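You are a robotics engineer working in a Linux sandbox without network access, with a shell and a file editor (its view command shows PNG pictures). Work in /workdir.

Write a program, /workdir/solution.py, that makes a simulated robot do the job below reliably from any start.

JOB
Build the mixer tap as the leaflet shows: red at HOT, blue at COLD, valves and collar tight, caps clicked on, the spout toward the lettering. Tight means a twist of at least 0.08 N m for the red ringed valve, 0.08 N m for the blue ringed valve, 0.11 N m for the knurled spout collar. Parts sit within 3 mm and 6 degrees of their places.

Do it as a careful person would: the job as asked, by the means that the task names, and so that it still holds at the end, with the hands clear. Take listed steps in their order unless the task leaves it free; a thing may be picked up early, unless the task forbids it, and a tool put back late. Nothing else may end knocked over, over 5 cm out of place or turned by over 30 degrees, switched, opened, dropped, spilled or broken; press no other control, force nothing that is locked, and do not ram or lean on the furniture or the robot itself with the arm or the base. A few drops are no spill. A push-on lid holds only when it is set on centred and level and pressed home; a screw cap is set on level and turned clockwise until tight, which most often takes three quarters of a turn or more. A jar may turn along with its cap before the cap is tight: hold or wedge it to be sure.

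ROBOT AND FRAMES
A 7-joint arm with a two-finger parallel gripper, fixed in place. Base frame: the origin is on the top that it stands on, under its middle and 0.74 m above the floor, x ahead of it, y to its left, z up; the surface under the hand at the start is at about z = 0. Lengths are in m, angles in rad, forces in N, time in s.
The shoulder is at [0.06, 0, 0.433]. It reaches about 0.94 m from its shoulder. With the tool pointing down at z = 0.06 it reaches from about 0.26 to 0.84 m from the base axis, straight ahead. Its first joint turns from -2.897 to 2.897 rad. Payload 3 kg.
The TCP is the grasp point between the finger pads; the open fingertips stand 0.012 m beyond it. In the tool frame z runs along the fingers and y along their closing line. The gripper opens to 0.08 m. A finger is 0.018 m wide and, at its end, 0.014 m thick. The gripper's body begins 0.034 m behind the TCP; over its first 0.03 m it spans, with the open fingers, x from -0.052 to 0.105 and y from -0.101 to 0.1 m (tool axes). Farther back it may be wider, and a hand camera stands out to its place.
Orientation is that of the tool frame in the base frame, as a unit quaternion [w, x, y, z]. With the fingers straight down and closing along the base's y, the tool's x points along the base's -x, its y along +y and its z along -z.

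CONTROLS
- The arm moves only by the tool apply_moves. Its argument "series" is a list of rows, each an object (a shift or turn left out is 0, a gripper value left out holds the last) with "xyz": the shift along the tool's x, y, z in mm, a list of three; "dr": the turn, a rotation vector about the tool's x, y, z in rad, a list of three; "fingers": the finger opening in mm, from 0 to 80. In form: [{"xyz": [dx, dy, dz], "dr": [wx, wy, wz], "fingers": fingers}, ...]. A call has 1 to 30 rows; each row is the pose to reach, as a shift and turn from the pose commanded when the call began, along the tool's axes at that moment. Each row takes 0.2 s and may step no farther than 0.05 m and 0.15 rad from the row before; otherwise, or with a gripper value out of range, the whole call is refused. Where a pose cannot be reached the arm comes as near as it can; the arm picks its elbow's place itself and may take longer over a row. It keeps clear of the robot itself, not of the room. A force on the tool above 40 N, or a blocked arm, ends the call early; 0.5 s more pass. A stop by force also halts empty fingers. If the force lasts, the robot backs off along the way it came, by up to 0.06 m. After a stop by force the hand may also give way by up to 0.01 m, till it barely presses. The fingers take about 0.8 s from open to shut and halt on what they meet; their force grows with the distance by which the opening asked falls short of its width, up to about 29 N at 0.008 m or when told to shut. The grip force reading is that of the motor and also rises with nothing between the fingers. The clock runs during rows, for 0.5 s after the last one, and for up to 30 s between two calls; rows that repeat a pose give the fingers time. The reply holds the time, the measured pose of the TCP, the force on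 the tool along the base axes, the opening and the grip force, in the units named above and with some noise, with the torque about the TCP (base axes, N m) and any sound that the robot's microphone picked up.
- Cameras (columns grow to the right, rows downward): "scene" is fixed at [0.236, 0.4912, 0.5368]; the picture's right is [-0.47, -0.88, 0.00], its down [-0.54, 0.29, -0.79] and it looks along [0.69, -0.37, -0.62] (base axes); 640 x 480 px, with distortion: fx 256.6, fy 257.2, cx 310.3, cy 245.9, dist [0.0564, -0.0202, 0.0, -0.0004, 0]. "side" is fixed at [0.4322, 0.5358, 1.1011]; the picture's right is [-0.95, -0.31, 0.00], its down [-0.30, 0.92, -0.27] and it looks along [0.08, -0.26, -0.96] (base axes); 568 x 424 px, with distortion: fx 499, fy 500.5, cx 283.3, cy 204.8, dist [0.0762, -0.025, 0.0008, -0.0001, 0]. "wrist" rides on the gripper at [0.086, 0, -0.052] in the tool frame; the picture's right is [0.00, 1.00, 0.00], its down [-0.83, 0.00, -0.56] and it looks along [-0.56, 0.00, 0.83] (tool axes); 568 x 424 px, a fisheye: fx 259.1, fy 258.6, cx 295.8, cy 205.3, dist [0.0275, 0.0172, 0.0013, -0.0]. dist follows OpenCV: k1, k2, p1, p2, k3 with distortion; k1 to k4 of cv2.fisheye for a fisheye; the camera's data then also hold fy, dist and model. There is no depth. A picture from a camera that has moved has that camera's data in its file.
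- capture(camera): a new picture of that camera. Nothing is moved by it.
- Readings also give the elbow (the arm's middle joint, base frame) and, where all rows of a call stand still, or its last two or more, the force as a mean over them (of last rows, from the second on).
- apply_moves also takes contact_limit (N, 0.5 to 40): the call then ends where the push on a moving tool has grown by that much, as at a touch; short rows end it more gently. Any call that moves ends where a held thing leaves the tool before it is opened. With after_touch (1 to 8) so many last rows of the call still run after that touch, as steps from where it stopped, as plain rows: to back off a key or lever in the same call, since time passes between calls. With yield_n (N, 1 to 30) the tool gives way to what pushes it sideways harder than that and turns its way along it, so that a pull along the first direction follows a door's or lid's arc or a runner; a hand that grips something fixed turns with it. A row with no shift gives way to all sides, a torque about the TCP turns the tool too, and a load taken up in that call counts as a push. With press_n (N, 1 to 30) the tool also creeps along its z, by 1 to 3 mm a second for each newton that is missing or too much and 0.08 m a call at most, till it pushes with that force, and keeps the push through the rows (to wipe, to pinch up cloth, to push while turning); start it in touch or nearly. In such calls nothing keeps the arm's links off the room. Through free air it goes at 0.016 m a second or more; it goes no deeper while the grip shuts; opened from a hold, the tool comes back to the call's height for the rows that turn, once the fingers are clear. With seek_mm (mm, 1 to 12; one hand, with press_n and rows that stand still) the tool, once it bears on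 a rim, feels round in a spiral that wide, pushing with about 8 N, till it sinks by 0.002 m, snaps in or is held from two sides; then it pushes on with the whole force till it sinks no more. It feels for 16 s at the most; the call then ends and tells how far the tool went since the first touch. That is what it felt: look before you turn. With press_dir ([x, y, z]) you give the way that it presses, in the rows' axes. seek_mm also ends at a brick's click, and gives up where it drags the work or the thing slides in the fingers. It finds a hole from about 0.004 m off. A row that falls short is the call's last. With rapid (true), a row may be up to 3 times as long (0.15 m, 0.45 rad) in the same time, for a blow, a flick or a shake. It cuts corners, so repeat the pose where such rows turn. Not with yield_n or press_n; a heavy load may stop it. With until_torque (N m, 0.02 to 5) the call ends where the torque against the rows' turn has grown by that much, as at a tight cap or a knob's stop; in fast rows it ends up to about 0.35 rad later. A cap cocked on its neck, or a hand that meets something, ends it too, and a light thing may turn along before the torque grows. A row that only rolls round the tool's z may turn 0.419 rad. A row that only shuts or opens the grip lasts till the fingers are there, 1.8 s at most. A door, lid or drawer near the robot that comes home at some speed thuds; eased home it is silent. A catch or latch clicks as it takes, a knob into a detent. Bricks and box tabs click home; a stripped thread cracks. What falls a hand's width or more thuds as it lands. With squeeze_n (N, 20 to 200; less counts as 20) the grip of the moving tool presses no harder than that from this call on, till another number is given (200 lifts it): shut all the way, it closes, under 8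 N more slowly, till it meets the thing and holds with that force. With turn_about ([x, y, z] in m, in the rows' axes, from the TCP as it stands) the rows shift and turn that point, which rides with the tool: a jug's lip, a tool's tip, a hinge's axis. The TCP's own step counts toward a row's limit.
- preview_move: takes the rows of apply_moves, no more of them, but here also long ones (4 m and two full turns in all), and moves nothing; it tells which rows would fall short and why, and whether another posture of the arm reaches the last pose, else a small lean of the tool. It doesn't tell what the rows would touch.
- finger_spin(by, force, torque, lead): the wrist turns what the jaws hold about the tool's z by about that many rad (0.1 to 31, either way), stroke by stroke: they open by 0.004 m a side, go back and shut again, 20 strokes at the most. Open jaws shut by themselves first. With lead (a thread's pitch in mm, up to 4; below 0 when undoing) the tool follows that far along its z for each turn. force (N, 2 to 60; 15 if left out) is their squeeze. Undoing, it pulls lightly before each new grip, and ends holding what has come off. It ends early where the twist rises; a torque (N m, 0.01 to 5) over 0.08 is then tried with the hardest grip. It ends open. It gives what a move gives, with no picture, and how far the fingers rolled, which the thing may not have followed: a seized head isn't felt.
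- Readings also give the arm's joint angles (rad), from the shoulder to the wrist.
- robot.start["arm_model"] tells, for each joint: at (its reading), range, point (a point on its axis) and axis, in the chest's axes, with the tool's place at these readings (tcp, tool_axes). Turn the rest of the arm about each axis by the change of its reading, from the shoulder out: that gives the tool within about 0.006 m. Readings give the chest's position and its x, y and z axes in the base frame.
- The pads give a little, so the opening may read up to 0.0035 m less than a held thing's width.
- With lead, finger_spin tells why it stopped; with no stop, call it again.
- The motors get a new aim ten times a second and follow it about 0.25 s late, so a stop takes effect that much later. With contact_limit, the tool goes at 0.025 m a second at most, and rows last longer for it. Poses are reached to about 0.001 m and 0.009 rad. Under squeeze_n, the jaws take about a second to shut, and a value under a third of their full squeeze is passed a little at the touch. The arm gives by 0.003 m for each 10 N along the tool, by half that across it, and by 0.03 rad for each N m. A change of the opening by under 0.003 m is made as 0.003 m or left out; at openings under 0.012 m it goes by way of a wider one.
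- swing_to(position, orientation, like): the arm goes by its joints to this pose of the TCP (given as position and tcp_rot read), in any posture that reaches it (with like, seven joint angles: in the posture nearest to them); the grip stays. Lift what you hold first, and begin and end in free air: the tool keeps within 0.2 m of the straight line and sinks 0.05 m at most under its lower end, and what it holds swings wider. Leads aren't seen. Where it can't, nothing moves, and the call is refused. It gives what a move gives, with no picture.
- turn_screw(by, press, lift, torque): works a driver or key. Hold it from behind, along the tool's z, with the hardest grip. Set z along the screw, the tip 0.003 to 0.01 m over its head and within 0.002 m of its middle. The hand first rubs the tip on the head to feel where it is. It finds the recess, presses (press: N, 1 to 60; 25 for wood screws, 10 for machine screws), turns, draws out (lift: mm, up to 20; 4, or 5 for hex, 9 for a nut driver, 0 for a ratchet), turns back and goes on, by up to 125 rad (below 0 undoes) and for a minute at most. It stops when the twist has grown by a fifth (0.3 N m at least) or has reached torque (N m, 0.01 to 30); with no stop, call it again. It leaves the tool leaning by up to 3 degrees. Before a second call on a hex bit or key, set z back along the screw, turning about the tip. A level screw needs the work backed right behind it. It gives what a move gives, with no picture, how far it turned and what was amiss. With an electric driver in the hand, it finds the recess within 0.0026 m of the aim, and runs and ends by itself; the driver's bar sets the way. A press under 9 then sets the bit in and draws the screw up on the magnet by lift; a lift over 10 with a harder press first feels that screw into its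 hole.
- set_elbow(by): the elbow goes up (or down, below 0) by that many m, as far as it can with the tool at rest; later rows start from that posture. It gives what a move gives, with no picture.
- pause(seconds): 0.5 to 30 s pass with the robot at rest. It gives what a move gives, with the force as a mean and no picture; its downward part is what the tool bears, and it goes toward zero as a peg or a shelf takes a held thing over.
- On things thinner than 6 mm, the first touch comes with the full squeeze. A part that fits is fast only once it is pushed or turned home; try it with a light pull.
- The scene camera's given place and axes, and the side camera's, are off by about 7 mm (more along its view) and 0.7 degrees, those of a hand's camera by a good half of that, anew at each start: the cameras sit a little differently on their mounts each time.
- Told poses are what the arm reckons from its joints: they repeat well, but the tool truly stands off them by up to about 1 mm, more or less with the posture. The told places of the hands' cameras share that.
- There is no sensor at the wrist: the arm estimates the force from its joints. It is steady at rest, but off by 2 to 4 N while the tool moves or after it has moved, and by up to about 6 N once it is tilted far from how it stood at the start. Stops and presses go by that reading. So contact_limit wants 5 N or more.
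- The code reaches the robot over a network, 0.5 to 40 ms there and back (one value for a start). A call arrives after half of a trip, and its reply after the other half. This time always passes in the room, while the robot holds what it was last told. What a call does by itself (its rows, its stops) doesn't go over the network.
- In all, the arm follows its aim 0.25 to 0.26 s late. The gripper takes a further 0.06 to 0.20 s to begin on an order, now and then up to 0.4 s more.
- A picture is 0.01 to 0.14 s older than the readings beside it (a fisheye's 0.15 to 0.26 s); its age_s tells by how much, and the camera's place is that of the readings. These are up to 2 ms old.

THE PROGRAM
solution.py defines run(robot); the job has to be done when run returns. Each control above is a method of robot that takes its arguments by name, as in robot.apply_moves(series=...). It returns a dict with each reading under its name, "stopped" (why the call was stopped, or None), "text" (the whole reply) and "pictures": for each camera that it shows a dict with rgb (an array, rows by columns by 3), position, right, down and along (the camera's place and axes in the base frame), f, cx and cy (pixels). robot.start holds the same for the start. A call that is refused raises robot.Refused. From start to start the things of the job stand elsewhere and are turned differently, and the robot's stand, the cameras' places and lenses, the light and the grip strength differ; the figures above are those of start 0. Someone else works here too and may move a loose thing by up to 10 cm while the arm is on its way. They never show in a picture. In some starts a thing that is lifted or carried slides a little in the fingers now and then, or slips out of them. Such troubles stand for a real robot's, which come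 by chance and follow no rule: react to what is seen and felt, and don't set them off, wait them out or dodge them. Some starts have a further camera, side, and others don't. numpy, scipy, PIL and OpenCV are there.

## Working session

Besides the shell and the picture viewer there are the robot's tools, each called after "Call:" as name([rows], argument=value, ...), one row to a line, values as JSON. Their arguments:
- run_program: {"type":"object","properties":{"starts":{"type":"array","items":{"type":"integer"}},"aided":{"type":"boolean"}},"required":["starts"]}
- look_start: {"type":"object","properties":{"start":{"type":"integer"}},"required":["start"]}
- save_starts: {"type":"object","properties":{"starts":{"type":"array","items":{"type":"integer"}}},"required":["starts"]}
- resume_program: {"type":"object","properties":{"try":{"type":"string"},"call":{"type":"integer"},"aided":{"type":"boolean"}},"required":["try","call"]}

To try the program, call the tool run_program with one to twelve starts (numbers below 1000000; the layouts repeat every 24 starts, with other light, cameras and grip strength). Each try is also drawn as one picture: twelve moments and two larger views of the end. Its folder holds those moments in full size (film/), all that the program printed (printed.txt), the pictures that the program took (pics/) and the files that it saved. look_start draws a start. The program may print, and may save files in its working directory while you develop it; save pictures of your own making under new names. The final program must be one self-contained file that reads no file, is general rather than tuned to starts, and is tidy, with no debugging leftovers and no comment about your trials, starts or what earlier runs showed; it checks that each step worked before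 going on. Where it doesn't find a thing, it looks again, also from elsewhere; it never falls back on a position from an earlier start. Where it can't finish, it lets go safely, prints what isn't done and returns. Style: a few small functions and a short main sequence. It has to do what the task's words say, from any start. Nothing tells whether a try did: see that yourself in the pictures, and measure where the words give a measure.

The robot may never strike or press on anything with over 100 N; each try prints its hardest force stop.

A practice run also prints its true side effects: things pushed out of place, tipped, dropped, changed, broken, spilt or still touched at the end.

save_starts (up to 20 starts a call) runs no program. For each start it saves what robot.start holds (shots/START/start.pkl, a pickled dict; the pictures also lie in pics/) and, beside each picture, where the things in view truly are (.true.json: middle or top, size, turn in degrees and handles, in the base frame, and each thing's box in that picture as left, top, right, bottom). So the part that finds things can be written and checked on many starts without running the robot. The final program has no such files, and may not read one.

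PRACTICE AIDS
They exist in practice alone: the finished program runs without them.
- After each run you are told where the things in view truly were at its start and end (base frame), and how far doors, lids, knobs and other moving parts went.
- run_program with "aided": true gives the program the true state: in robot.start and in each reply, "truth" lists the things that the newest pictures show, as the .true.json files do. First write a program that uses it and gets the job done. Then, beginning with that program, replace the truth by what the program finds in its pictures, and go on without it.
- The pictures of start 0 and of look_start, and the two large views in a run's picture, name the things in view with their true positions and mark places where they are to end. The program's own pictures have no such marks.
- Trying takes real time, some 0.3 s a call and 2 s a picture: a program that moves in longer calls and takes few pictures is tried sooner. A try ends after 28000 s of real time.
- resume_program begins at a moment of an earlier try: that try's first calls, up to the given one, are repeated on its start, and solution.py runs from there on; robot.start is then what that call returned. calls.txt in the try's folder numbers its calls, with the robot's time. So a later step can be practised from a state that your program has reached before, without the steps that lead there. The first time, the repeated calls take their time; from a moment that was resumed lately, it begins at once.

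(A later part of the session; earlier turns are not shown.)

```bash
cd /workdir; cat src/e_see.py src/e_eyes.py
```

```text
# ---------------------------------------------------------------- finding things

SURE, LIKELY = 0.42, 0.25         # scores of a match


def level_shifts(reach, step):
    shifts = grid(*[np.arange(-reach, reach + 0.01, step)] * 2, [0])
    return shifts[norm(shifts, axis=1) <= reach + 0.01]


def table_hue(rgb):
    """The hue of the green table in a picture, or None if too little of it shows."""
    hue = hues(rgb)
    red, blue = hue[..., 0], hue[..., 1]
    green = (red < -0.1) & (blue < -0.02) & (red + blue < -0.22) & (abs(red - blue) < 0.25)
    return np.median(hue[green], axis=0) if green.mean() > 0.05 else None


def tap_lines(picture, tap, solid=()):
    return FIXTURE_LINES[picture.shows(apply(tap, FIXTURE_LINES[:, 0]), moved(tap, FIXTURE) + list(solid))]


def shift_tap(picture, tap, reach):
    """The tap's pose near a guess as one picture has it, and how well it fits there."""
    marks = tap_lines(picture, tap)
    if len(marks) < 80:
        return tap, 0.0
    shifts = np.vstack([level_shifts(reach, 2) + height * UP for height in np.arange(-12, 13, 4)])
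    tap = pose(shifts[picture.edge_match(apply(tap, marks), shifts, 2).argmax()]) @ tap
    tap = refine([picture], tap_lines, tap, tap, [6, 6, 6, 0.01, 0.01, 0.04], (5, 3, 2))
    marks = tap_lines(picture, tap)
    return tap, picture.edge_match(apply(tap, marks), np.zeros((1, 3)))[0] / max(len(marks), 80)


def spot_tap(picture):
    """The tap's pose from the red and the blue dot on its plate, or None."""
    best = None, 0.4
    dots = [picture.hit(picture.blobs(picture.paint[..., paint] > 0.5, 60, 900), PLATE_TOP) for paint in (RED, BLUE)]
    for red, blue in itertools.product(*dots):
        if abs(norm(blue - red) - norm(DOTS[1] - DOTS[0])) < 15:
            guess = pose((red + blue) / 2, np.arctan2(*(blue - red)[1::-1]) * UP) @ pose(-DOTS.mean(0))
            best = max(best, shift_tap(picture, guess, 6), key=lambda option: option[1])
    return None if best[0] is None else pose(best[0][:3, 3] * [1, 1, 0], np.arctan2(*best[0][1::-1, 0]) * UP)


def calibrate(pictures, tap):
    """The tap's pose and the camera's true seat on the hand, from pictures taken from several sides."""
    def solved(change):
        return tap @ pose((*change[:2], 0), change[2] * UP), pose(change[3:6], change[6:])

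    values, spreads = np.zeros(9), np.array([20, 20, 0.05, 6, 6, 8, 0.01, 0.01, 0.01])
    fits = [(picture, *shift_tap(picture, tap, 22)) for picture in pictures]
    views = [(picture, edge_misses(picture, tap_lines(picture, own), own, 1.5)) for picture, own, score in fits if score > 0.4]
    if len(views) < 3:
        raise Trouble("the tap does not show clearly")
    for scale in (20, 5, 1.5, 0.5):
        values = adjust(lambda change: np.concatenate([view(solved(change)[0], picture.told @ solved(change)[1])
                                                       for picture, view in views]), spreads, values, scale)
    return solved(values * spreads)


def spot_leaflet(pictures, tap):
    """The leaflet's pose: pale along its foot, with the green table before and beside it."""
    xs, depths = np.linspace(-200, 200, 21), np.linspace(5, 50, 5)
    pale = apply(LEAFLET_LEAN, np.vstack([grid(xs, [0], [6]), grid([-204, 204], [0], depths)]))
    green = np.vstack([grid(xs, [-6], [0]), grid([-218, 218], depths - 5, [0])])
    shifts = grid(np.arange(-420, 221, 6), np.arange(165, 310, 5), [0]) @ tap[:3, :3].T
    tables = [picture.paint[..., GREEN] * picture.bare(moved(tap, FIXTURE)) for picture in pictures]
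    best = 0, None
    for yaw in np.arange(-0.4, 0.41, 0.04):
        place = tap @ spin(yaw)
        shares = []
        for points in (pale, green):
            points = apply(place, points) + shifts[:, None]
            shares.append(np.max([sample(table, p.project(points)) for table, p in zip(tables, pictures)], axis=0))
        scores = (1 - shares[0]).mean(1) * shares[1].mean(1)
        best = max(best, (scores.max(), pose(shifts[scores.argmax()]) @ place), key=lambda option: option[0])
    if best[0] < 0.4:
        return None
    edges = apply(LEAFLET_LEAN, np.vstack([stroke((-210, 0, 0), (210, 0, 0), 6)]
                                          + [stroke((x, 0, 0), (x, 0, 120), 6) for x in (-210, 210)]))
    return refine(pictures, lambda picture, at: edges[picture.shows(apply(at, edges[:, 0]), moved(tap, FIXTURE))],
                  best[1], best[1], [8, 8, 0, 0, 0, 0.03], (6, 4, 2))


def rests(kind, upset):
    """The poses in which a part may rest on a level top, each with a point on its axis that it may be noticed by."""
    if kind in VALVES:
        lying = [pointing((0, 0, max(10.5, 8 * np.cos(up))), (np.cos(up), 0, np.sin(up)), UP) for up in (0, 0.6)]
        return [(pose(), 36)] + [(turn @ rest, height) for rest, height in zip(lying + lying[:1], (36, 36, 3)) for turn in spins(24)]
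    return [(turn @ kind.resting(tilt), kind.height / 2 if tilt else kind.height - 4)
            for tilt in kind.tilts if kind in upset or not tilt for turn in spins(24)[:24 if tilt == 90 else 6 if kind is HANDLE else 1]]


def identify(pictures, picture, spot, level, kinds, upset, solid, reach=8):
    """The parts that may explain what one of some pictures shows at a spot, if they rest at some level."""
    options, pixel = [], picture.project(spot)
    for kind in kinds:
        for rest, height in rests(kind, upset):
            point = apply(rest, height * UP[None])[0]
            place = pose(picture.hit(pixel, point[2] + level) - point) @ rest
            if picture.shows(apply(place, height * UP[None]), solid)[0] and distance(solid, apply(place, kind.points)).min() > 1 - reach:
                options.append(hunt([picture], kind, [place], solid, level_shifts(reach, 2)))
    options = sorted(options, key=lambda thing: -thing.score)[:6 if set(kinds) & upset else 3]
    return [polish(pictures, thing, solid) for thing in options if thing.score > 0.15]


def recognise(pictures, thing, upset, solid):
    """What some close pictures show in the place of a thing: the thing itself, or one that it was mistaken for."""
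    options = [polish(pictures, thing, solid)]
    if thing.kind not in VALVES:
        kinds = next(kinds for kinds in PAINTED.values() if thing.kind in kinds)
        others = identify(pictures, pictures[-1], options[0].middle, thing.points[:, 2].min(),
                          [kind for kind in kinds if kind not in VALVES], upset, solid)
        options += [other for other in others if other.score > SURE and other.merit > options[0].merit + 0.015]
    return max(options, key=lambda option: option.merit)


def polish(pictures, thing, solid, reach=4):
    """The thing's pose fitted to the edges in some pictures, with its score there."""
    kind = thing.kind
    pictures = [picture for picture in pictures if picture.shows(thing.middle[None])[0]]
    if not pictures:
        return Thing(kind, thing.pose)
    place = hunt(pictures, kind, [thing.pose], solid, level_shifts(reach, 1.5)).pose
    upright = not thing.lies
    leaning = kind in VALVES and not upright and abs(place[2, 2]) > 0.1
    pivot = pointing(Thing(kind, place).middle, UP, place[:3, 0] if upright else place[:3, 2])
    spreads = [3, 3, 3 * leaning, 0, 0.2 * leaning, 0.15 * (not upright or kind.symmetry < 24)]
    place = refine(pictures, lambda picture, at: visible_lines(picture, kind, at, solid), place, pivot, spreads)
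    return Thing(kind, place, score=match(pictures, kind, place, solid)[0],
                 marks=max(len(visible_lines(picture, kind, place, solid)) for picture in pictures))


def sort_out(pictures, world):
    """The parts that some pictures show besides the known ones, the surest first."""
    solid = world.solid()
    options = [Thing(kind, world.tap @ pose(hole)) for kind in VALVES for hole in RACK_HOLES]
    for thing in options:
        thing.score = match(pictures, thing.kind, thing.pose, solid)[0]
    for paint, kinds in PAINTED.items():
        patches, tried = [], []
        for picture in pictures:
            if paint == PLAIN:
                pixels = picture.blobs(blur((1 - picture.paint[..., GREEN]) * picture.bare(solid), 1.5) > 0.5, 200, 3000)
            else:
                pixels = picture.blobs(picture.paint[..., paint] > 0.5, 20, 900)
            patches += [(picture, spot) for spot in picture.hit(pixels, 12)]
        for picture, spot in sorted(patches, key=lambda patch: norm((patch[1] - patch[0].eye) * [2, 2, 1])):
            sure = sum((thing.solid for thing in options if thing.score > SURE), [])
            if sum(norm(spot - old) < 10 for old in tried) < 2 and not hidden(sure, spot[None] - 8 * UP, picture.eye)[0]:
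                if norm(spot - picture.eye) < 1.7 * picture.eye[2]:
                    found = identify(pictures, picture, spot, 0, kinds, world.upset, solid)
                    options += found
                    tried += [spot] * bool(found)
    things = []
    for thing in sorted(options, key=lambda thing: -thing.merit):
        if thing.score > LIKELY and not any(overlap(thing, other) for other in things + world.things):
            things.append(thing)
    return things


def search_tops(pictures, world, kind):
    """A list with the part of a kind that lies on the tap's plate, body or rack, if there is one."""
    solid, options = world.solid(), []
    tops = [grid(np.arange(-140, 141, 35), (-47, 47), [PLATE_TOP]), grid((-140, 140), [0], [PLATE_TOP]),
            grid((-45, 45), [0], [50]), grid(np.arange(-50, 171, 36), [135], [RACK_TOP])]
    for top in apply(world.tap, np.vstack(tops)):
        views = [picture for picture in pictures if picture.shows(top[None] + 10 * UP, solid)[0]]
        if views:
            picture = min(views, key=lambda view: norm(view.eye - top))
            options += identify(pictures, picture, top + 10 * UP, top[2], [kind], world.upset, solid, reach=24)
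    options = [thing for thing in options if thing.score > SURE and distance(solid, thing.points).min() > -3]
    return sorted(options, key=lambda thing: -thing.merit)[:1]


def overlap(one, other):
    axis = np.outer(np.linspace(0.1, 0.9, 7) * one.kind.height, UP)
    return distance(other.solid, apply(one.pose, axis)).min() < 1


def spot_held(picture, kind, tool, grasp, solid):
    """The grasp by which a part now sits in the fingers, near the one last known, and how well that matches."""
    if kind is SPOUT:
        shifts, tilts, spreads = np.zeros((1, 3)), np.arange(-0.14, 0.141, 0.005), [0.5, 0.5, 0.5, 0.02, 0.005, 0.01]
    else:
        shifts = grid(np.arange(-9, 9.1, 0.75), (-1, 0, 1), np.arange(-9, 12.1, 0.75))
        tilts, spreads = np.arange(-0.32, 0.33, 0.08), [1, 1, 1, 0.01, 0.015, 0.01]
    best, painted = (-1, None), kind in VALVES + CAPS
    for tilt in tilts:
        place = tool @ pose(turn=(0, tilt, 0)) @ inv(grasp)
        scores = match([picture], kind, place, solid, shifts @ tool[:3, :3].T, painted=painted)
        if kind is SPOUT:
            halo = apply(place, circle(15.5, 34)[:, 0])
            seen = picture.shows(halo, moved(place, kind.solid))
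            scores -= 0.1 * abs(tilt) + 0.012 * np.sum(seen * (1 - sample(picture.paint[..., GREEN], picture.project(halo[None]))))
        else:
            scores -= 0.03 * np.log1p(norm(shifts, axis=1)) + 0.15 * np.sqrt(abs(tilt))
        best = max(best, (scores.max(), pose(tool[:3, :3] @ shifts[scores.argmax()]) @ place), key=lambda option: option[0])
    place = refine([picture], lambda view, at: visible_lines(view, kind, at, solid), best[1], tool, spreads, (1.5,) * 3 if kind is SPOUT else (3, 2, 1.5))
    return inv(place) @ tool, match([picture], kind, place, solid, painted=painted)[0]


class Eyes:
    """Keeps what is known of the room up to date, through the hand's camera."""

    AROUND = [(-270, 120), (-270, -130), (0, -190), (270, -130), (270, 120), (0, 190)]

    def __init__(self, arm, world):
        self.arm, self.world = arm, world
        self.mount, self.green = np.eye(4), table_hue(arm.robot.start["pictures"]["wrist"]["rgb"])

    def look(self):
        self.arm.wait()
        data = self.arm.robot.capture(camera="wrist")["pictures"]["wrist"]
        if self.green is None:
            self.green = table_hue(data["rgb"])
        return Picture(data, self.mount, 0 if self.green is None else self.green, self.arm.width)

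    def look_at(self, point, range_, **wishes):
        """A list with a picture of a point, or an empty one if the camera can't be brought there."""
        try:
            view_from(self.arm, self.world, point, range_, **wishes)
        except Trouble:
            return []
        return [self.look()]

    def on_tap(self, x, y, z=0.0):
        return apply(self.world.tap, np.array([[x, y, z]]))[0]

    def find_tap(self):
        """Find the tap, and with it the camera's true seat on the hand; the pictures taken of it."""
        arm, world = self.arm, self.world
        above = pose(arm.tool[:3, 3] * [0.9, 0.9, 0] + 380 * UP)
        for heading in np.pi * np.array([1, 0.5, 0, 1.5, 1.25, 0.75, 0.25]):
            world.tap = spot_tap(self.look())
            if world.tap is not None:
                break
            arm.travel(world.solid(), above @ spin(heading) @ leaning(-20), fingers=80)
        else:
            raise Trouble("the tap is nowhere to be seen")
        world.things = [Thing(SPOUT, world.tap @ pose(SPOUT_HOLE))]
        world.leaflet = world.tap @ pose((-110, 190, 0))
        inward, pictures = np.arctan2(*world.tap[1::-1, 3]) + np.pi, []
        for x, heading in ((0, -1.6), (-50, -0.2), (50, 1.5), (0, 3.0)):
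            pictures += self.look_at(self.on_tap(x, 20, 40), 190, heading=inward + heading)
        world.tap, self.mount = calibrate(pictures, world.tap)
        world.things = [Thing(SPOUT, world.tap @ pose(SPOUT_HOLE))]
        for picture in pictures:
            picture.pose = picture.told @ self.mount
        return pictures

    def find_all(self):
        pictures = self.find_tap() + self.tour()
        leaflet = spot_leaflet(pictures, self.world.tap)
        if leaflet is not None:
            self.world.leaflet = leaflet
        self.update(pictures)

    def tour(self, spread=1.0, heading=None):
        """Pictures of the table all round the tap."""
        return sum((self.look_at(self.on_tap(x * spread, min(y * spread, 190)), 270, heading=heading) for x, y in self.AROUND), [])

    def update(self, pictures):
        """Correct the loose things that some pictures show, forget those that are gone and add new ones."""
        world = self.world
        for thing in [thing for thing in world.things if not thing.fitted and thing.kind is not SPOUT]:
            solid, tops = world.solid(thing), thing.points[thing.points[:, 2] > thing.middle[2]]
            views = [picture for picture in pictures if picture.shows(tops, solid).mean() > 0.6
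                     and norm(picture.eye - thing.middle) < min(1.4 * picture.eye[2], 400)]
            if views:
                close = min(norm(picture.eye - thing.middle) for picture in views) < 230
                seen = recognise(views, thing, world.upset, solid) if close else polish(views, thing, solid)
                print("DBG now", thing.kind.name, thing.rank, "is", seen.kind.name, seen.rank, round(seen.score, 2)) if (seen.kind, seen.rank) != (thing.kind, thing.rank) else 0
                thing.kind, thing.pose, thing.score = seen.kind, seen.pose, seen.score
                if seen.score < LIKELY:
                    print("DBG gone", thing.kind.name, np.round(thing.middle), round(seen.score, 2))
                    world.things.remove(thing)
        for thing in sort_out(pictures, world):
            if thing.score > SURE or sum(other.kind is thing.kind for other in world.things) < (2 if thing.kind in PAIRS else 1):
                print("DBG new", thing.kind.name, np.round(thing.middle), round(thing.score, 2))
                world.things.append(thing)

    def search(self, kind, attempt):
        """Look all over for a part of a kind, farther out and from other sides with each attempt."""
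        world = self.world
        world.upset.add(kind)
        heading = 2.0 * attempt if attempt else None
        self.update(self.look_at(self.arm.tool[:3, 3] * [1, 1, 0], 270) + self.tour(1 + 0.2 * attempt, heading))
        if not world.loose(kind):
            world.things += search_tops(sum((self.look_at(self.on_tap(x, y, 40), 200, heading=heading)
                                             for x, y in grid((-100, 100), (-45, 90))), []), world, kind)

    def refit(self, thing):
        """Correct a thing's pose from where the hand stands; whether it is there, for all that can be seen."""
        picture, solid = self.look(), self.world.solid(thing)
        if thing.kind is SPOUT:
            seen = hunt([picture], SPOUT, thing.pose @ spin(np.arange(-0.3, 0.31, 0.02)), solid, level_shifts(2, 1))
            place = refine([picture], lambda view, at: visible_lines(view, SPOUT, at, solid), seen.pose, seen.pose,
                           [1, 1, 1, 0.015, 0.03, 0.03])
            seen = Thing(SPOUT, place, score=match([picture], SPOUT, place, solid)[0])
        else:
            seen = polish([picture], thing, solid)
        print("DBG refit", thing.kind.name, round(seen.score, 2), np.round(seen.middle - thing.middle, 1))
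        if seen.score > LIKELY:
            thing.pose, thing.score = seen.pose, seen.score
        return seen.score > LIKELY or picture.shows(thing.points, solid).mean() < 0.5

    def view_spout(self, spout):
        view_from(self.arm, self.world, apply(spout.pose, np.array([[50, 0, 120]]))[0], 220, subject=spout)
        if not self.refit(spout):
            raise Trouble("the spout is not where it was")
        return spout

    def in_hand_beside(self, hover):
        """Correct the grasp near a hover, where the bare table is behind the held part."""
        solid = self.world.solid()
        tools = pose(np.array([(0, -110, 0), (0, -90, 0), (0, 90, 0), (-45, -40, 25), (45, -40, 25)]) @ self.world.tap[:3, :3].T) @ hover
        self.arm.travel(solid, tools[np.argmin(self.arm.costs(solid, tools, self.arm.width) + np.arange(len(tools)))])
        self.in_hand(self.look())

    def in_hand(self, picture):
        """Correct the grasp for how the held part sits in the fingers."""
        arm = self.arm
        grasp, score = spot_held(picture, arm.held.kind, arm.tool, arm.grasp, self.world.solid())
        print("DBG hand", round(score, 2), np.round((inv(grasp) - inv(arm.grasp))[:3, 3], 1), np.round(np.degrees(turn_of(inv(grasp) @ arm.grasp)), 1))
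        if score > (LIKELY if shifted(arm.held.kind, inv(grasp), inv(arm.grasp)) < 3 else SURE):
            arm.grasp = grasp

    def aim(self, picture):
        """The tap's pose as a picture has it, which makes up for the arm's own errors in that posture."""
        world, arm = self.world, self.arm
        held = moved(arm.load, arm.held.kind.solid) if arm.held else []
        parts = [(thing.kind, inv(world.tap) @ thing.pose) for thing in world.things if thing.fitted]

        def lines(view, tap):
            solid = moved(tap @ inv(world.tap), world.solid()) + held
            marks = np.vstack([FIXTURE_LINES] + [apply(place, kind.lines(apply(inv(tap @ place), view.eye[None])[0]))
                                                 for kind, place in parts])
            return marks[view.shows(apply(tap, marks[:, 0]), solid)]

        pivot = pose(arm.tool[:3, 3] * [1, 1, 0] + 70 * UP)
        tap = refine([picture], lines, world.tap, pivot, [1.5, 1.5, 1, 0.002, 0.002, 0.003], (4, 2, 1.5))
        print("DBG aim", np.round((tap @ inv(world.tap) @ pivot - pivot)[:3, 3], 1))
        return pose((tap @ inv(world.tap) @ pivot - pivot)[:3, 3]) @ world.tap

    def height_of(self, thing):
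        """How far a part stands above the pose that it should have on the tap (infinite if it isn't there)."""
        pictures, solid, heights, scores = [self.look()], self.world.solid(thing), np.arange(-3, 16, 0.5), []
        for picture in pictures:
            place = self.aim(picture) @ inv(self.world.tap) @ thing.pose
            scores.append(match([picture], thing.kind, place, solid, np.outer(heights, UP), painted=thing.kind in VALVES + CAPS))
            score = np.mean(scores, axis=0)
            height = heights[score.argmax()] if score.max() > LIKELY else np.inf
            print("DBG height", heights[score.argmax()], round(score.max(), 2))
            if height > 1.7 and len(pictures) < 3:
                pictures += self.look_at(thing.middle, 120, subject=thing, avoid=[seen.eye for seen in pictures], slant=0.6)
        return height
```

```bash
cd /workdir; cat src/f_job.py src/x_rec.py src/build.sh; cat tmp/res.py tmp/st.py tmp/c3.py
```

```text
# ---------------------------------------------------------------- the job

@dataclass(eq=False)
class Step:
    """A part and where it goes; the heights are those of its foot."""
    kind: Kind
    x: float
    clear: float                  # it passes over all that is there
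    entry: float                  # it meets its seat
    rest: float                   # it has slid on as far as it goes by itself
    home: float                   # it is screwed or pressed home
    torque: float = 0.0           # N m
    y: float = 0.0
    turn: float = 0.0

    def __str__(self):
        return self.kind.name + {HOT: " at HOT", COLD: " at COLD"}.get(self.x, "")


STAGES = [[Step(RED_VALVE, HOT, 74, 74, 60, 54, 0.16), Step(BLUE_VALVE, COLD, 74, 74, 60, 54, 0.16)],
          [Step(SHROUD, x, 123, 102, 74, 74) for x in (HOT, COLD)],
          [Step(HANDLE, x, 123, 123, 98, 98) for x in (HOT, COLD)],
          [Step(RED_CAP, HOT, 123, 123, 118, 116), Step(BLUE_CAP, COLD, 123, 123, 118, 116)],
          [Step(BUSH, 0, 79, 79, 51, 50)],
          [Step(COLLAR, 0, 90, 90, 74, 68, 0.22)],
          [Step(SPOUT, 0, 95, 95, 63, 63, turn=-np.pi / 2)]]
SPOUT_TO_RACK = Step(SPOUT, SPOUT_HOLE[0], RACK_TOP, RACK_TOP, SPOUT_HOLE[2], SPOUT_HOLE[2], y=SPOUT_HOLE[1])


class Fitter:
    """Picks the parts up and fits them."""

    def __init__(self, robot):
        self.arm, self.world = Arm(robot), World()
        self.eyes = Eyes(self.arm, self.world)
        self.seated = {}

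    def seat(self, step, height):
        return self.world.tap @ pose((step.x, step.y, height), step.turn * UP)

    def placing(self, step, grasp, *without):
        """The best reach that sets a part on its seat with a given grasp. The spout may go in askew, to be swivelled."""
        for turn in (0, 0.5, -0.5, 1, -1, 1.5, -1.5) if step.kind is SPOUT else (0,):
            part = Thing(step.kind, self.seat(step, step.rest) @ spin(turn))
            reach = best_reach(self.arm, self.world.solid(*without), part, [grasp], step.clear + 22 - step.rest, True)
            if reach.grasp:
                return replace(reach, cost=reach.cost + 6 * abs(turn))
        return Reach()

    def picking(self, step, thing, *without):
        """The best reach for a part with a grasp that it can be fitted with."""
        return best_reach(self.arm, self.world.solid(thing, *without), thing, thing.kind.grasps, straight=thing.kind is SPOUT,
                          then=lambda grasp: self.placing(step, Grasp(grasp.tool, grasp.width), thing, *without).cost)

    def holding(self, thing, *without):
        """The best reach for a part that is only to be moved, or to be turned toward its handiest rest."""
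        solid = self.world.solid(thing, *without)
        if thing.upright or not thing.rank:
            return best_reach(self.arm, solid, thing, thing.kind.grasps if thing.upright else thing.kind.holds)
        return best_reach(self.arm, solid, thing, thing.kind.holds,
                          then=lambda grasp: landing(thing.kind, grasp)[0] / 2.5 - 8 * (thing.rank - 1))

    def effort(self, step, thing, *without):
        """What the first grip on a part will cost."""
        return (self.picking(step, thing, *without) if thing.upright else self.holding(thing, *without)).cost

    def approach(self, thing, reach):
        """Go to a reach's hover and look; the shift by which the thing lies off its planned place."""
        planned = replace(thing)
        self.arm.travel(self.world.solid(), reach.hover, fingers=reach.opening)
        self.arm.fingers(reach.opening)
        if not self.eyes.refit(thing) or shifted(thing.kind, planned.pose, thing.pose) > (14 if thing.kind is SPOUT else 4):
            raise Trouble(f"the {thing.kind.name} is not where it was")
        return pose(thing.middle - planned.middle) if thing.kind.symmetry > 1 else thing.pose @ inv(planned.pose)

    def grip(self, thing, reach):
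        """Shut the fingers on a thing; the hover that they came from."""
        arm = self.arm
        shift = self.approach(thing, reach)
        tool, hover = shift @ reach.tool, shift @ reach.hover
        arm.settle(hover, within=0.7)
        touched = arm.line(tool, contact_limit=9)["stopped"] and not arm.is_at(tool, 2.5)
        if not touched:
            arm.settle(tool, within=0.7)
            arm.fingers(0)
        print("DBG grip", thing.kind.name, round(arm.width, 1), reach.grasp.width, "cost", round(reach.cost, 1), "tilt", round(np.degrees(np.arccos(min(1, -arm.tool[2, 2])))), np.round(arm.joints, 1))
        if touched or not -6 < arm.width - reach.grasp.width < 2.5:
            arm.fingers(reach.opening)
            arm.line(hover)
            raise Trouble(f"the fingers did not get round the {thing.kind.name}")
        arm.grasp = inv(thing.pose) @ arm.tool
        if abs(arm.grasp[2, 1]) < 0.5:
            centre = apply(inv(arm.grasp), np.array([[*reach.grasp.tool[:2, 3] * (thing.kind is SPOUT), arm.grasp[2, 3]]]))[0]
            arm.grasp = arm.grasp @ pose((0, centre[1], 0))
        arm.held, arm.held_width = thing, arm.width
        self.world.things.remove(thing)
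        return hover

    def take(self, thing, reach):
        """Grip a thing and lift it."""
        hover = self.grip(thing, reach)
        self.arm.line(lift(5) @ self.arm.tool)
        self.arm.line(lift(5) @ hover)
        self.eyes.in_hand(self.eyes.look())

    def let_go(self, opening, away):
        arm, thing = self.arm, self.arm.held
        thing.pose, arm.held = arm.load, None
        self.world.things.append(thing)
        arm.fingers(opening)
        arm.line(away)
        return thing

    def set_aside(self, then=lambda thing: 0.0):
        """Lay the held thing on a free spot; what it will cost to grip it there is told by then(thing)."""
        arm, kind, solid = self.arm, self.arm.held.kind, self.world.solid()
        if kind is SPOUT:
            reach = self.insert(SPOUT_TO_RACK)
            return self.let_go(reach.opening, reach.hover)
        grasp = Grasp(arm.grasp, arm.width + 1.5)
        _, rest, release = landing(kind, grasp)
        spots = apply(self.world.tap, grid(np.arange(-280, 281, 40), np.arange(-200, 81, 40), [0]))
        room = distance(solid, spots + 10 * UP, 110)
        order = np.argsort(abs(norm(spots - arm.points[0] * [1, 1, 0], axis=1) - 480) / 5 - room)
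        options = []
        for spot, yaw in itertools.product(spots[order[:4 * (rest is not None)]], np.arange(8) * np.pi / 4):
            reach = best_reach(arm, solid, Thing(kind, pose(spot, yaw * UP) @ release), [grasp], 45, True, turns=1)
            if reach.grasp:
                laid = Thing(kind, pose(spot, yaw * UP) @ rest)
                options.append((reach.cost + min(then(laid), 50), reach, laid))
                if len(options) >= 6 and min(option[0] for option in options) < 6:
                    break
        if not options:
            raise Trouble(f"there is no room to put the {kind.name} down")
        _, reach, laid = min(options, key=lambda option: option[0])
        arm.travel(solid, reach.hover)
        self.eyes.in_hand(self.eyes.look())
        hand = apply(arm.tool, np.vstack([finger_points(arm.width), PALM_POINTS])) - 2 * UP
        arm.lower(np.vstack([apply(arm.load, kind.points), hand])[:, 2].min())
        print("DBG laid", kind.name, np.round(laid.middle), round(np.degrees(np.arccos(arm.load[2, 2]))), round(apply(arm.load, kind.points)[:, 2].min(), 1))
        self.let_go(reach.opening, reach.hover).pose = laid.pose

    def slide(self, thing, reach, move):
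        """Drag a thing along the table under the shut fingertips."""
        arm = self.arm
        shift = self.approach(thing, reach)
        tool = shift @ reach.tool
        arm.settle(lift(6) @ tool, within=0.7)
        arm.line(lift(-9) @ tool, stride=2, contact_limit=5)
        if arm.tool[2, 3] < tool[2, 3] + 4:
            arm.line(lift(-3) @ arm.tool)
            arm.line(shift @ move @ inv(shift) @ arm.tool, stride=4, contact_limit=16)
            thing.pose = move @ thing.pose
        print("DBG slid", np.round(arm.tool[:3, 3] - tool[:3, 3], 1), np.round((move @ tool - tool)[:3, 3], 1))
        arm.line(lift(40) @ arm.tool)

    def find(self, step):
        """A loose part for a step, just seen from close by."""
        world, eyes = self.world, self.eyes
        if step.kind is SPOUT:
            return eyes.view_spout(world.loose(SPOUT)[0])
        for attempt in range(4):
            for _ in range(4):
                loose = world.loose(step.kind)
                if not loose:
                    break
                thing = max(loose, key=lambda thing: (thing.score > SURE, step.x * (inv(world.tap) @ thing.pose)[0, 3]))
                slant = 0.0 if thing.kind in VALVES else 0.35
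                first = eyes.look_at(thing.middle, 150, subject=thing, slant=slant)
                eyes.update(first)
                if thing in world.things and (thing.score < SURE + 0.1 or thing.kind in world.upset):
                    eyes.update(first + eyes.look_at(thing.middle, 150, subject=thing, slant=slant, avoid=[view.eye for view in first]))
                print("DBG found", thing.kind.name, round(thing.score, 2), np.round(thing.middle), thing.rank)
                if thing in world.loose(step.kind):
                    return thing
            eyes.search(step.kind, attempt)
        raise Trouble(f"the {step.kind.name} is nowhere to be seen")

    def fetch(self, step, patience):
        """Get the step's part into the hand, with a grasp that lets it be fitted, by moves no costlier than the patience."""
        for _ in range(6):
            thing = self.find(step)
            pick = self.picking(step, thing)
            hold = Reach() if thing.upright else self.holding(thing)
            print("DBG plan", round(pick.cost, 1), round(hold.cost, 1))
            if pick.cost < min(hold.cost + 6, 9):
                return self.take(thing, pick)
            if hold.cost > 6 and self.make_room(step, thing, min(pick.cost, hold.cost, patience)):
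                continue
            if pick.cost < min(hold.cost + 6, patience):
                return self.take(thing, pick)
            if hold.cost > patience:
                break
            self.take(thing, hold)
            self.set_aside(lambda laid: (self.holding(laid) if laid.rank else self.picking(step, laid)).cost)
        raise Trouble(f"there is no room to grip the {step.kind.name}")

    def make_room(self, step, thing, cost):
        """Move a neighbour away or slide the thing out, if that makes it easier to grip than it is."""
        world = self.world
        others = [other for other in world.things if other is not thing and not other.fitted and other.kind is not SPOUT]
        for other in sorted(others, key=lambda other: norm(other.middle - thing.middle))[:2]:
            if self.effort(step, thing, other) < min(cost - 3, 6):
                self.eyes.update(self.eyes.look_at(other.middle, 150, subject=other))
                hold = self.holding(other)
                if other in world.things and hold.cost < min(cost - 3, 7):
                    self.take(other, hold)
                    self.set_aside()
                    return True
        if thing.kind is SPOUT or thing.kind in VALVES and abs(thing.pose[2, 2]) > 0.1:
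            return False
        reach, move = best_slide(self.arm, world.solid(thing), thing, lambda slid: self.effort(step, slid, thing))
        print("DBG slide plan", round(reach.cost, 1))
        if reach.cost + 1 < cost:
            self.slide(thing, reach, move)
        return reach.cost + 1 < cost

    def push(self, force, **options):
        down = self.arm.tool[:3, :3].T @ -UP
        return self.arm.do("apply_moves", series=[{}] * 8, press_n=force, press_dir=down.tolist(), **options)

    def insert(self, step):
        """Set the held part on its seat; the reach that it went in by."""
        arm, eyes, slender = self.arm, self.eyes, step.kind is SPOUT
        for attempt in range(5):
            reach, arm.heard = self.placing(step, Grasp(arm.grasp, arm.width + 1.5)), ""
            if not reach.grasp:
                raise Trouble(f"the {step.kind.name} cannot be fitted the way it is held")
            if slender:
                eyes.in_hand_beside(reach.hover)
            arm.travel(self.world.solid(), reach.hover @ inv(reach.grasp.tool) @ arm.grasp)
            picture = eyes.look()
            if not slender:
                eyes.in_hand(picture)
            if shifted(step.kind, inv(reach.grasp.tool), inv(arm.grasp)) > (15 if slender else 4):
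                continue
            seat = eyes.aim(picture) @ inv(self.world.tap) @ reach.tool @ inv(reach.grasp.tool)
            seat = seat @ pose((slender * (0, 0, -3.5, 3.5, -6)[attempt], 0, 0))
            for height in sorted({step.clear, step.entry}, reverse=True):
                arm.settle(lift(height + 4 - step.rest) @ seat @ arm.grasp, inv(arm.grasp)[:3, 3])
            arm.lower(arm.load[2, 3] - seat[2, 3] + (4 if slender else 1.5), stride=3)
            print("DBG foot", np.round(inv(seat)[:3] @ arm.load[:, 3], 1), "tilt", round(np.degrees(np.arccos(min(1, -arm.tool[2, 2])))), np.round(arm.joints, 1))
            if arm.load[2, 3] > seat[2, 3] + 2.5 and attempt and not slender:
                reply = self.push(9, seek_mm=3)
                print("DBG seek", np.round(inv(seat)[:3] @ arm.load[:, 3], 1), reply["stopped"])
            if not slender:
                eyes.in_hand(eyes.look())
            if -4.5 < arm.load[2, 3] - seat[2, 3] < (7 if slender else 2.5):
                return reach
            arm.line(lift(step.clear + 22 - arm.load[2, 3]) @ arm.tool)
        raise Trouble(f"the {step.kind.name} does not go on")

    def click(self, step):
        """Press the held cap on, unless it was heard to snap as it was set on."""
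        for force in (14, 22, 30):
            if "snap" not in self.arm.heard:
                self.push(force)
        print("DBG heard", self.arm.heard, round(self.arm.load[2, 3], 1))
        if "snap" not in self.arm.heard:
            raise Trouble(f"the {step.kind.name} does not click on")

    def tighten(self, step, thing):
        """Screw a part that stands on its thread down tight."""
        arm, solid = self.arm, self.world.solid(thing)
        grip, width = (27, 42) if step.kind is COLLAR else (36.5, 24)
        tools = lift(grip) @ self.seat(step, step.rest) @ spins(24) @ leaning(0)
        costs = sum(np.minimum(arm.costs(solid, lift(step.home - step.rest) @ tools @ spin(stroke), width + 14), 30)
                    for stroke in (-1.05, -0.5, 0, 0.5, 1.05))
        tool = tools[np.argmin(costs)]
        arm.travel(self.world.solid(), lift(40) @ tool, fingers=width + 14)
        tool = self.eyes.aim(self.eyes.look()) @ inv(self.world.tap) @ tool
        arm.line(tool, contact_limit=9)
        arm.settle(tool)
        for _ in range(3):
            arm.line(lift(arm.tool[2, 3] - tool[2, 3]) @ tool)
            reply = arm.do("finger_spin", by=26, force=15, torque=step.torque, lead=2)
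            print("DBG spin", round(costs.min(), 1), reply.get("fingers rolled"), reply.get("strokes"), reply["stopped"], np.round(arm.tool[2, 3] - grip, 1), np.round(arm.joints, 1))
            if "torque asked" in (reply["stopped"] or ""):
                break
        arm.line(lift(46) @ arm.tool)
        if "torque asked" not in (reply["stopped"] or ""):
            raise Trouble(f"the {step.kind.name} does not get tight")

    def swivel(self, step, spout):
        """Turn the seated spout till it points at the lettering."""
        arm, seat = self.arm, self.seat(step, step.home)
        for _ in range(6):
            self.eyes.view_spout(spout)
            angle = -np.arctan2(*(inv(seat) @ spout.pose)[1::-1, 0])
            print("DBG swivel", round(np.degrees(angle), 1), np.round(inv(seat)[:3] @ spout.pose[:, 3], 1), np.round(np.degrees(turn_of(inv(seat) @ spout.pose)), 1))
            if abs(angle) < 0.04:
                return
            solid, arc = self.world.solid(spout), seat @ spin(np.linspace(0, np.clip(angle, -0.8, 0.8), 12)) @ inv(seat)
            reach = best_reach(arm, solid, spout, SPOUT.holds, straight=True,
                               then=lambda grasp: arm.costs(solid, arc @ spout.pose @ grasp.tool, 36).max())
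            if not reach.grasp:
                break
            self.grip(spout, reach)
            arm.follow(arc @ arm.tool)
            self.let_go(reach.opening, lift(40) @ arm.tool)
        raise Trouble("the spout does not point at the lettering")

    def put_on(self, step):
        """Set the held part on its seat and let go of it."""
        reach = self.insert(step)
        if step.kind in CAPS:
            self.click(step)
        thing = self.let_go(reach.opening, lift(20 * (step.kind in VALVES)) @ reach.hover)
        thing.pose, thing.fitted = reach.tool @ inv(reach.grasp.tool), True
        if step.kind is SPOUT:
            thing.pose = thing.pose @ SPOUT_SAG
        return thing

    def fit(self, step, patience):
        """Do a step, or what is left of it."""
        print("DBG ==", step, self.arm.wait()["clock"])
        if step not in self.seated:
            self.fetch(step, patience)
            self.seated[step] = self.put_on(step)
        thing = self.seated[step]
        if step.kind is SPOUT:
            return self.swivel(step, thing)
        if step.torque:
            self.tighten(step, thing)
        thing.pose = lift(step.home - thing.pose[2, 3]) @ thing.pose
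        proud = self.eyes.height_of(thing)
        if proud > 2.2:
            thing.pose, thing.fitted = lift(min(proud, 15)) @ thing.pose, False
            del self.seated[step]
            raise Trouble(f"the {step} is not home")

    def recover(self):
        """Get the hand empty and clear."""
        if self.arm.held:
            self.set_aside()
        self.arm.fingers(min(self.arm.width + 14, 80))
        self.arm.line(lift(30) @ self.arm.tool)

    def build(self, todo):
        """Do the steps of one stage, the one whose part is easiest to get at first."""
        todo.sort(key=lambda step: min((self.holding(thing).cost for thing in self.world.loose(step.kind)), default=np.inf))
        failures = 0
        while todo:
            try:
                if failures:
                    self.recover()
                self.fit(todo[0], patience=12 if failures < 2 else 40)
                todo.pop(0)
                failures = 0
            except Trouble as trouble:
                failures += 1
                if failures == 8:
                    raise
                print("Trying again:", trouble)
                self.world.upset.add(todo[0].kind)
                if failures % 3 == 0 and todo[0].kind is not SPOUT:
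                    self.world.forget(todo[0].kind)
                todo.reverse()


def run(robot):
    fitter, stages = Fitter(robot), [list(stage) for stage in STAGES]
    try:
        fitter.eyes.find_all()
        for stage in stages:
            fitter.build(stage)
        print("The tap is built.")
    except Trouble as trouble:
        print(f"Stopped: {trouble}. Not done:", ", ".join(str(step) for stage in stages for step in stage))
        with contextlib.suppress(Trouble):
            fitter.recover()


_run = run
def run(robot):
    import pickle, time, traceback, sys, io
    log=[]; calls=[]; t0=time.process_time(); n=[0]
    class Rec:
        def __init__(s): s.start=robot.start; s.Refused=robot.Refused; s.last=robot.start
        def __getattr__(s,name):
            f=getattr(robot,name)
            def g(**k):
                o=f(**k); n[0]+=1
                if name=='capture':
                    fr=sys._getframe(1); tag=[]; E=fr.f_locals.get('self')
                    while fr and len(tag)<5: tag.append(fr.f_code.co_name); fr=fr.f_back
                    st=None
                    if hasattr(E,'world'):
                        a,w=E.arm,E.world; st=dict(tool=a.tool,width=a.width,held=a.held and a.held.kind.name,grasp=a.grasp,tap=w.tap,leaflet=w.leaflet,mount=E.mount,green=E.green,things=[(t.kind.name,t.pose,t.fitted,t.score) for t in w.things],joints=a.joints)
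                    log.append(dict(last={a:s.last[a] for a in('position','tcp_rot','width','clock')},truth=o.get('truth'),cam=k['camera'],tag=tag,state=st,call=n[0]))
                    sys.stdout.write(f'[{len(log)-1}]')
                elif 'position' in o:
                    s.last=o; calls.append((n[0],name,{a:b for a,b in k.items() if a!='series'},len(k.get('series',[])),np.round(1000*np.array(o['position']),1),o['contact_force'],o['width'],o['stopped'],o.get('heard'),o['joint angles'],sys._getframe(1).f_code.co_name+'<'+sys._getframe(2).f_code.co_name+'<'+sys._getframe(3).f_code.co_name+'<'+sys._getframe(4).f_code.co_name))
                    if o.get('heard') and o['heard']!='snap' or (o['stopped'] and name=='apply_moves' and 'as much as was asked' not in o['stopped']): print('DBG event',name,'call',n[0],o['clock'],o.get('heard'),(o['stopped'] or '')[:90],np.round(1000*np.array(o['position'])))
                return o
            return g
    out=sys.stdout; sys.stdout=buf=io.StringIO()
    try: _run(Rec())
    except Exception: traceback.print_exc(file=buf)
    try:
        o=robot.capture(camera='scene'); print('DBG end',[(t['name'].split()[-1],t['tilt'],t['yaw'],round(1000*t['foot_top_z'][0])) for t in o.get('truth') or []])
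    except Exception: pass
    pickle.dump({a:b for a,b in robot.start.items() if a not in('pictures','truth')},open('start.pkl','wb')) if 'arm_model' in robot.start else None
    sys.stdout=out; open('log.txt','w').write(buf.getvalue()); pickle.dump(log,open('log.pkl','wb')); pickle.dump(calls,open('calls.pkl','wb'))
    L=[l.split(']')[-1] if l.startswith('[') else l for l in buf.getvalue().splitlines() if 'DBG' not in l]
    print('\n'.join(L[-4:])[-400:], '| cpu',round(time.process_time()-t0))
#!/bin/bash
cd /workdir/src
case $1 in
 aided) cat a_geo.py b_model.py c_arm.py d_plan.py x_aided.py f_job.py x_rec.py > ../solution.py;;
 dev) cat a_geo.py b_model.py c_arm.py d_plan.py e_pic.py e_see.py e_eyes.py f_job.py x_rec.py > ../solution.py;;
 final) cat a_geo.py b_model.py c_arm.py d_plan.py e_pic.py e_see.py e_eyes.py f_job.py | grep -v 'print("DBG' > ../solution.py;;
esac
python3 -m py_compile ../solution.py && wc -l ../solution.py
"""res.py RUN K [code]: build a solution.py that goes on from capture K of RUN"""
import sys,pickle,base64,glob,os,numpy as np
run,k=sys.argv[1],int(sys.argv[2]); code=sys.argv[3] if len(sys.argv)>3 else ''
if os.path.exists(code): code=open(code).read()
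d=sorted(glob.glob(f'/workdir/runs/*{run}'))[-1]; s=int(d.split('start')[-1])
log=pickle.load(open(d+'/log.pkl','rb')); st=log[k]['state']
start=pickle.load(open(d+'/start.pkl' if os.path.exists(d+'/start.pkl') else f'/workdir/shots/{s%24}/start.pkl','rb'))
keep={a:start[a] for a in('arm_model','chest position','chest axes')}
def plain(o):
    if isinstance(o,np.ndarray): return o.tolist()
    if isinstance(o,np.generic): return o.item()
    if isinstance(o,dict): return {a:plain(b) for a,b in o.items()}
    if isinstance(o,(list,tuple)): return [plain(b) for b in o]
    return o
src=''.join(open(f'/workdir/src/{n}.py').read() for n in 'a_geo b_model c_arm d_plan e_pic e_see e_eyes f_job'.split())
src+=f'''
def run(robot):
    st,keep={plain(st)!r},{plain(keep)!r}
    robot.start={{**robot.start,**robot.pause(seconds=0.5),**keep,'pictures':robot.capture(camera='wrist')['pictures']}}
    KIND={{k.name:k for k in globals().values() if isinstance(k,Kind)}}
    F=Fitter(robot); a,w,E=F.arm,F.world,F.eyes; A=np.array
    E.mount,E.green,w.tap,w.leaflet=A(st['mount']),A(st['green']),A(st['tap']),A(st['leaflet'])
    w.things=[Thing(KIND[n],A(p),f,sc) for n,p,f,sc in st['things']]
    if st['held']: a.grasp=A(st['grasp']); a.held=Thing(KIND[st['held']],a.load); a.held_width=a.width
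    STEP={{str(s):s for g in STAGES for s in g}}
    done=lambda s:any(t.fitted and t.kind is s.kind and abs((inv(w.tap)@t.pose)[0,3]-s.x)<20 for t in w.things)
    stages=[[s for s in g if not done(s)] for g in STAGES]
    def go(n=9):
        for g in [g for g in stages if g][:n]: F.build(g)
'''+''.join('    '+l+'\n' for l in (code or 'go()').splitlines())
open('/workdir/solution.py','w').write(src+open('/workdir/src/x_rec.py').read())
print(d.split('/')[-1],'call',log[k]['call']+log[0].get('base',0),log[k]['tag'])
from vt import *
import vt, glob, re
vt.load_src('e_see','e_eyes','f_job'); from vt import *
KIND={k.name:k for k in NAMES.values()}
def pose_of(t):
    p=np.array(t['centre'])*1000; a=np.radians(t['yaw']); k=NAMES.get(t['name'])
    if k is SPOUT: return pose([*p[:2],t['foot_top_z'][0]*1000+1],(a-np.pi/2)*UP)@pose((-56,0,0))
    if t['tilt']>30:
        u=np.radians(t['tilt']); d=np.array([np.sin(a)*np.sin(u),-np.cos(a)*np.sin(u),np.cos(u)]); return pointing(p-k.height/2*d,d,UP)
    return pose([*p[:2],t['foot_top_z'][0]*1000],a*UP)
class Run:
    def __init__(s,name):
        s.dir=sorted(glob.glob(f'/workdir/runs/*{name}'))[-1]; s.start=int(s.dir.split('start')[-1])
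        s.log=pickle.load(open(s.dir+'/log.pkl','rb'))
        f=[x for x in sorted(glob.glob(s.dir+'/pics/*wrist.png'),key=lambda x:int(x.split('/')[-1].split('_')[0])) if not x.split('/')[-1].startswith('000')]
        s.files=f[-len(s.log):] if len(f)>=len(s.log) else f+[None]*(len(s.log)-len(f))
    def pic(s,k):
        st=s.log[k]['state']; return Picture(vis.load(s.files[k]),st['mount'],st['green'],st['width'])
    def fitter(s,k):
        st=s.log[k]['state']
        start=pickle.load(open(s.dir+'/start.pkl','rb')) if glob.glob(s.dir+'/start.pkl') else pickle.load(open(f'/workdir/shots/{s.start%24}/start.pkl','rb'))
        F=Fitter.__new__(Fitter); F.robot=types.SimpleNamespace(start=start); F.arm=a=Arm(F.robot); F.world=w=World()
        F.eyes=E=Eyes.__new__(Eyes); E.arm,E.world,E.mount,E.green=a,w,st['mount'],st['green']
        w.tap,w.leaflet=st['tap'],st['leaflet']; w.things=[Thing(KIND[n],p,f,sc) for n,p,f,sc in st['things']]
        a.tool,a.joints,a.width,a.grasp=st['tool'],st['joints'],st['width'],st['grasp']
        if st['held']: a.held=Thing(KIND[st['held']],a.load); a.held_width=a.width
        return F
    def truth(s,k): return {t['name']:t for t in s.log[k]['truth'] or []}
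def desc(r):
    return 'inf' if not r.grasp else f"{r.cost:.1f}(w{r.grasp.width:.0f} o{r.opening:.0f} t{np.degrees(np.arccos(min(1,-r.tool[2,2]))):.0f})"
STEP={str(s):s for g in STAGES for s in g}
def drop(kind,x,wish):
    thing=F.find(STEP[[s for s in STEP if kind.name in s][x>0 and kind in PAIRS]])
    gs=[g for g in kind.grasps if g.tool[2,2]>-0.93]
    F.take(thing,best_reach(a,w.solid(thing),thing,gs))
    goals=np.concatenate([pose(E.on_tap(x,-160,z))@spins(16)@leaning(l)@spin(r) for l in(40,55,70,80,90) for r in (0,np.pi) for z in (60,85,105,130)])
    c=a.costs(w.solid(),goals,50)+30*abs((goals@inv(a.grasp))[:,2,2]-wish)+goals[:,2,3]/10; g=goals[np.argmin(c)]
    print('DBG tilt',np.degrees(np.arccos((g@inv(a.grasp))[2,2])),g[2,3],c.min())
    a.travel(w.solid(),g); t=F.let_go(70,lift(60)@g); t.pose=pose(g[:3,3]*[1,1,0]); w.upset.add(kind)
drop(SHROUD,-100,0); drop(SHROUD,100,-1)
go(1)
drop(BUSH,-60,0); drop(COLLAR,60,0)
go(5)
```

```bash
cd /workdir; ls runs | tail -20; grep -n "== spout" -A40 runs/042_start88/log.txt | cut -c1-220 | head -70; echo ------; grep -n "== spout" -A90 runs/042_start85/log.txt | cut -c1-200 | grep -v "aim" | head -120
```

```text
034_start74
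035_start76
036_start75
037_start75
038_start75
039_start75
040_start75
041_start75
042_start84
042_start85
042_start86
042_start87
042_start88
042_start89
042_start90
042_start91
042_start92
042_start93
042_start94
042_start95
167:DBG == spout 787.8
168-[85]DBG refit spout 0.51 [-0.   0.2  0. ]
169-DBG plan 0.6 inf
170-[86]DBG refit spout 0.58 [ 1.6 -0.6 -1.1]
171-DBG grip spout 20.7 21 cost 0.6 tilt 11 [ 0.7  0.9 -0.2  1.3  0.3  1.2  0.5]
172-DBG event apply_moves call 414 804.6 None stopped in row 2: the held thing left the tool; the commanded pose is now the measured one [650. 405. 256.]
173-Trying again: the spout slipped out of the fingers
174:DBG == spout 807.6
175-Traceback (most recent call last):
176-  File "solution.py", line 1698, in run
177-    try: _run(Rec())
178-         ~~~~^^^^^^^
179-  File "solution.py", line 1666, in run
180-    fitter.build(stage)
181-    ~~~~~~~~~~~~^^^^^^^
182-  File "solution.py", line 1647, in build
183-    self.fit(todo[0], patience=12 if failures < 2 else 40)
184-    ~~~~~~~~^^^^^^^^^^^^^^^^^^^^^^^^^^^^^^^^^^^^^^^^^^^^^^
185-  File "solution.py", line 1618, in fit
186-    self.fetch(step, patience)
187-    ~~~~~~~~~~^^^^^^^^^^^^^^^^
188-  File "solution.py", line 1482, in fetch
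189-    thing = self.find(step)
190-  File "solution.py", line 1461, in find
191-    return eyes.view_spout(world.loose(SPOUT)[0])
192-                           ~~~~~~~~~~~~~~~~~~^^^
193-IndexError: list index out of range
194-DBG end [('shroud', 0, -36.0, 74), ('handle', 0, -1.0, 98), ('shroud', 0, 99.0, 74), ('handle', 0, 90.0, 98), ('bush', 0, -72.0, 50), ('spout', 2, 84.0, 5), ('valve', 0, 8.0, 54), ('cap', 0, -77.0, 117), ('valve', 0,
------
155:DBG == spout 744.6
156-[80]DBG refit spout 0.57 [-1.  -0.7 -1.8]
157-DBG plan 0.7 inf
158-[81]DBG refit spout 0.55 [ 0.3  0.4 -1.5]
159-DBG grip spout 20.8 21 cost 0.7 tilt 11 [ 0.   0.2 -0.4  2.6  0.7  0.4  1.3]
160-[82]DBG hand 0.64 [-0.1 -0.2 -0.2] [ 0.  -0.1  0.3]
161-[83]DBG hand 0.57 [13.4  0.3 -1.1] [-0.2  3.9 -0.7]
163-DBG foot [-1.3 -0.2 28.5] tilt 6 [ 1.1 -0.2 -0.9  2.6 -0.4  0.6 -1.8]
164-[85]DBG hand 0.59 [-3.5  0.5 -0.1] [-0.3 -1.  -0.3]
166-DBG foot [ 0.3  0.1 28.3] tilt 7 [ 1.  -0.2 -0.8  2.7 -0.4  0.6 -1.8]
167-[87]DBG hand 0.61 [ 3.  -0.4 -0.4] [ 0.1  0.8 -0.3]
169-DBG foot [-0.5 -0.6 28.8] tilt 7 [ 1.  -0.1 -0.8  2.6 -0.4  0.6 -1.8]
170-[89]DBG hand 0.62 [-0.9 -0.3 -0.1] [ 0.2 -0.3  0.1]
172-DBG foot [ 0.2 -1.  29.3] tilt 7 [ 0.9 -0.1 -0.7  2.7 -0.4  0.6 -1.8]
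173-[91]DBG hand 0.65 [-1.6 -1.2 -0.1] [ 0.4 -0.4  0.3]
175-DBG foot [ 0.2 -0.7 28.6] tilt 7 [ 0.9 -0.1 -0.7  2.6 -0.3  0.6 -1.9]
176-Trying again: the spout does not go on
177-[93]DBG hand 0.63 [-4.3 -0.4  0. ] [ 0.2 -1.5  0.4]
179-DBG foot [ 0.   0.6 28. ] tilt 9 [-0.3  0.1 -0.1  2.6  0.4  0.4  1.6]
180-[95]DBG hand 0.62 [-0.6  0.1 -0.1] [-0.  -0.4  0.1]
182-DBG foot [ 0.1  0.3 27.9] tilt 9 [-0.3  0.1 -0.1  2.6  0.4  0.4  1.6]
183-[97]DBG hand 0.62 [ 1.7 -0.5 -0.2] [0.2 0.3 0.2]
185-DBG foot [ 0.2  1.4 28.2] tilt 9 [-0.3  0.1 -0.1  2.6  0.4  0.4  1.6]
186-[99]DBG hand 0.6 [-2.4 -0.   0. ] [ 0.1 -0.9 -0.1]
188-DBG foot [-0.1  0.8 27.8] tilt 10 [-0.3  0.1 -0.2  2.6  0.4  0.4  1.5]
189-[101]DBG hand 0.61 [ 0.3  0.3 -0.1] [-0.2  0.1 -0.3]
191-DBG foot [ 0.5  0.1 28.3] tilt 9 [-0.3  0.1 -0.1  2.6  0.4  0.4  1.6]
192-Trying again: the spout does not go on
193-[103]DBG hand 0.62 [-0.6  0.4 -0.1] [-0.  -0.2  0. ]
195-DBG foot [ 2.1 -0.  28. ] tilt 9 [-0.3  0.1 -0.2  2.6  0.4  0.4  1.5]
196-[105]DBG hand 0.61 [ 0.5 -0.2  0. ] [ 0.   0.1 -0.1]
198-DBG foot [ 0.3 -1.  29.2] tilt 9 [-0.3  0.1 -0.2  2.6  0.4  0.4  1.6]
199-[107]DBG hand 0.49 [-5.9  1.1  0.4] [-0.3 -1.8  0.2]
201-DBG foot [-0.4 -0.2 27.9] tilt 11 [-0.2  0.1 -0.2  2.6  0.5  0.4  1.5]
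202-DBG event apply_moves call 578 960.6 None stopped in row 4: the held thing left the tool; the commanded pose is now the measured one [ 405. -119.  249.]
203-Trying again: the spout slipped out of the fingers
204:DBG == spout 963.9
205-Traceback (most recent call last):
206-  File "solution.py", line 1698, in run
207-    try: _run(Rec())
208-         ~~~~^^^^^^^
209-  File "solution.py", line 1666, in run
210-    fitter.build(stage)
211-    ~~~~~~~~~~~~^^^^^^^
212-  File "solution.py", line 1647, in build
213-    self.fit(todo[0], patience=12 if failures < 2 else 40)
214-    ~~~~~~~~^^^^^^^^^^^^^^^^^^^^^^^^^^^^^^^^^^^^^^^^^^^^^^
215-  File "solution.py", line 1618, in fit
216-    self.fetch(step, patience)
217-    ~~~~~~~~~~^^^^^^^^^^^^^^^^
218-  File "solution.py", line 1482, in fetch
219-    thing = self.find(step)
220-  File "solution.py", line 1461, in find
221-    return eyes.view_spout(world.loose(SPOUT)[0])
222-                           ~~~~~~~~~~~~~~~~~~^^^
223-IndexError: list index out of range
224-DBG end [('shroud', 0, -87.0, 74), ('handle', 0, -46.0, 98), ('shroud', 0, 141.0, 74), ('handle', 0, -43.0, 98), ('bush', 0, 74.0, 50), ('spout', 97, -93.0, -15), ('valve', 0, -38.0, 54), ('cap', 
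```

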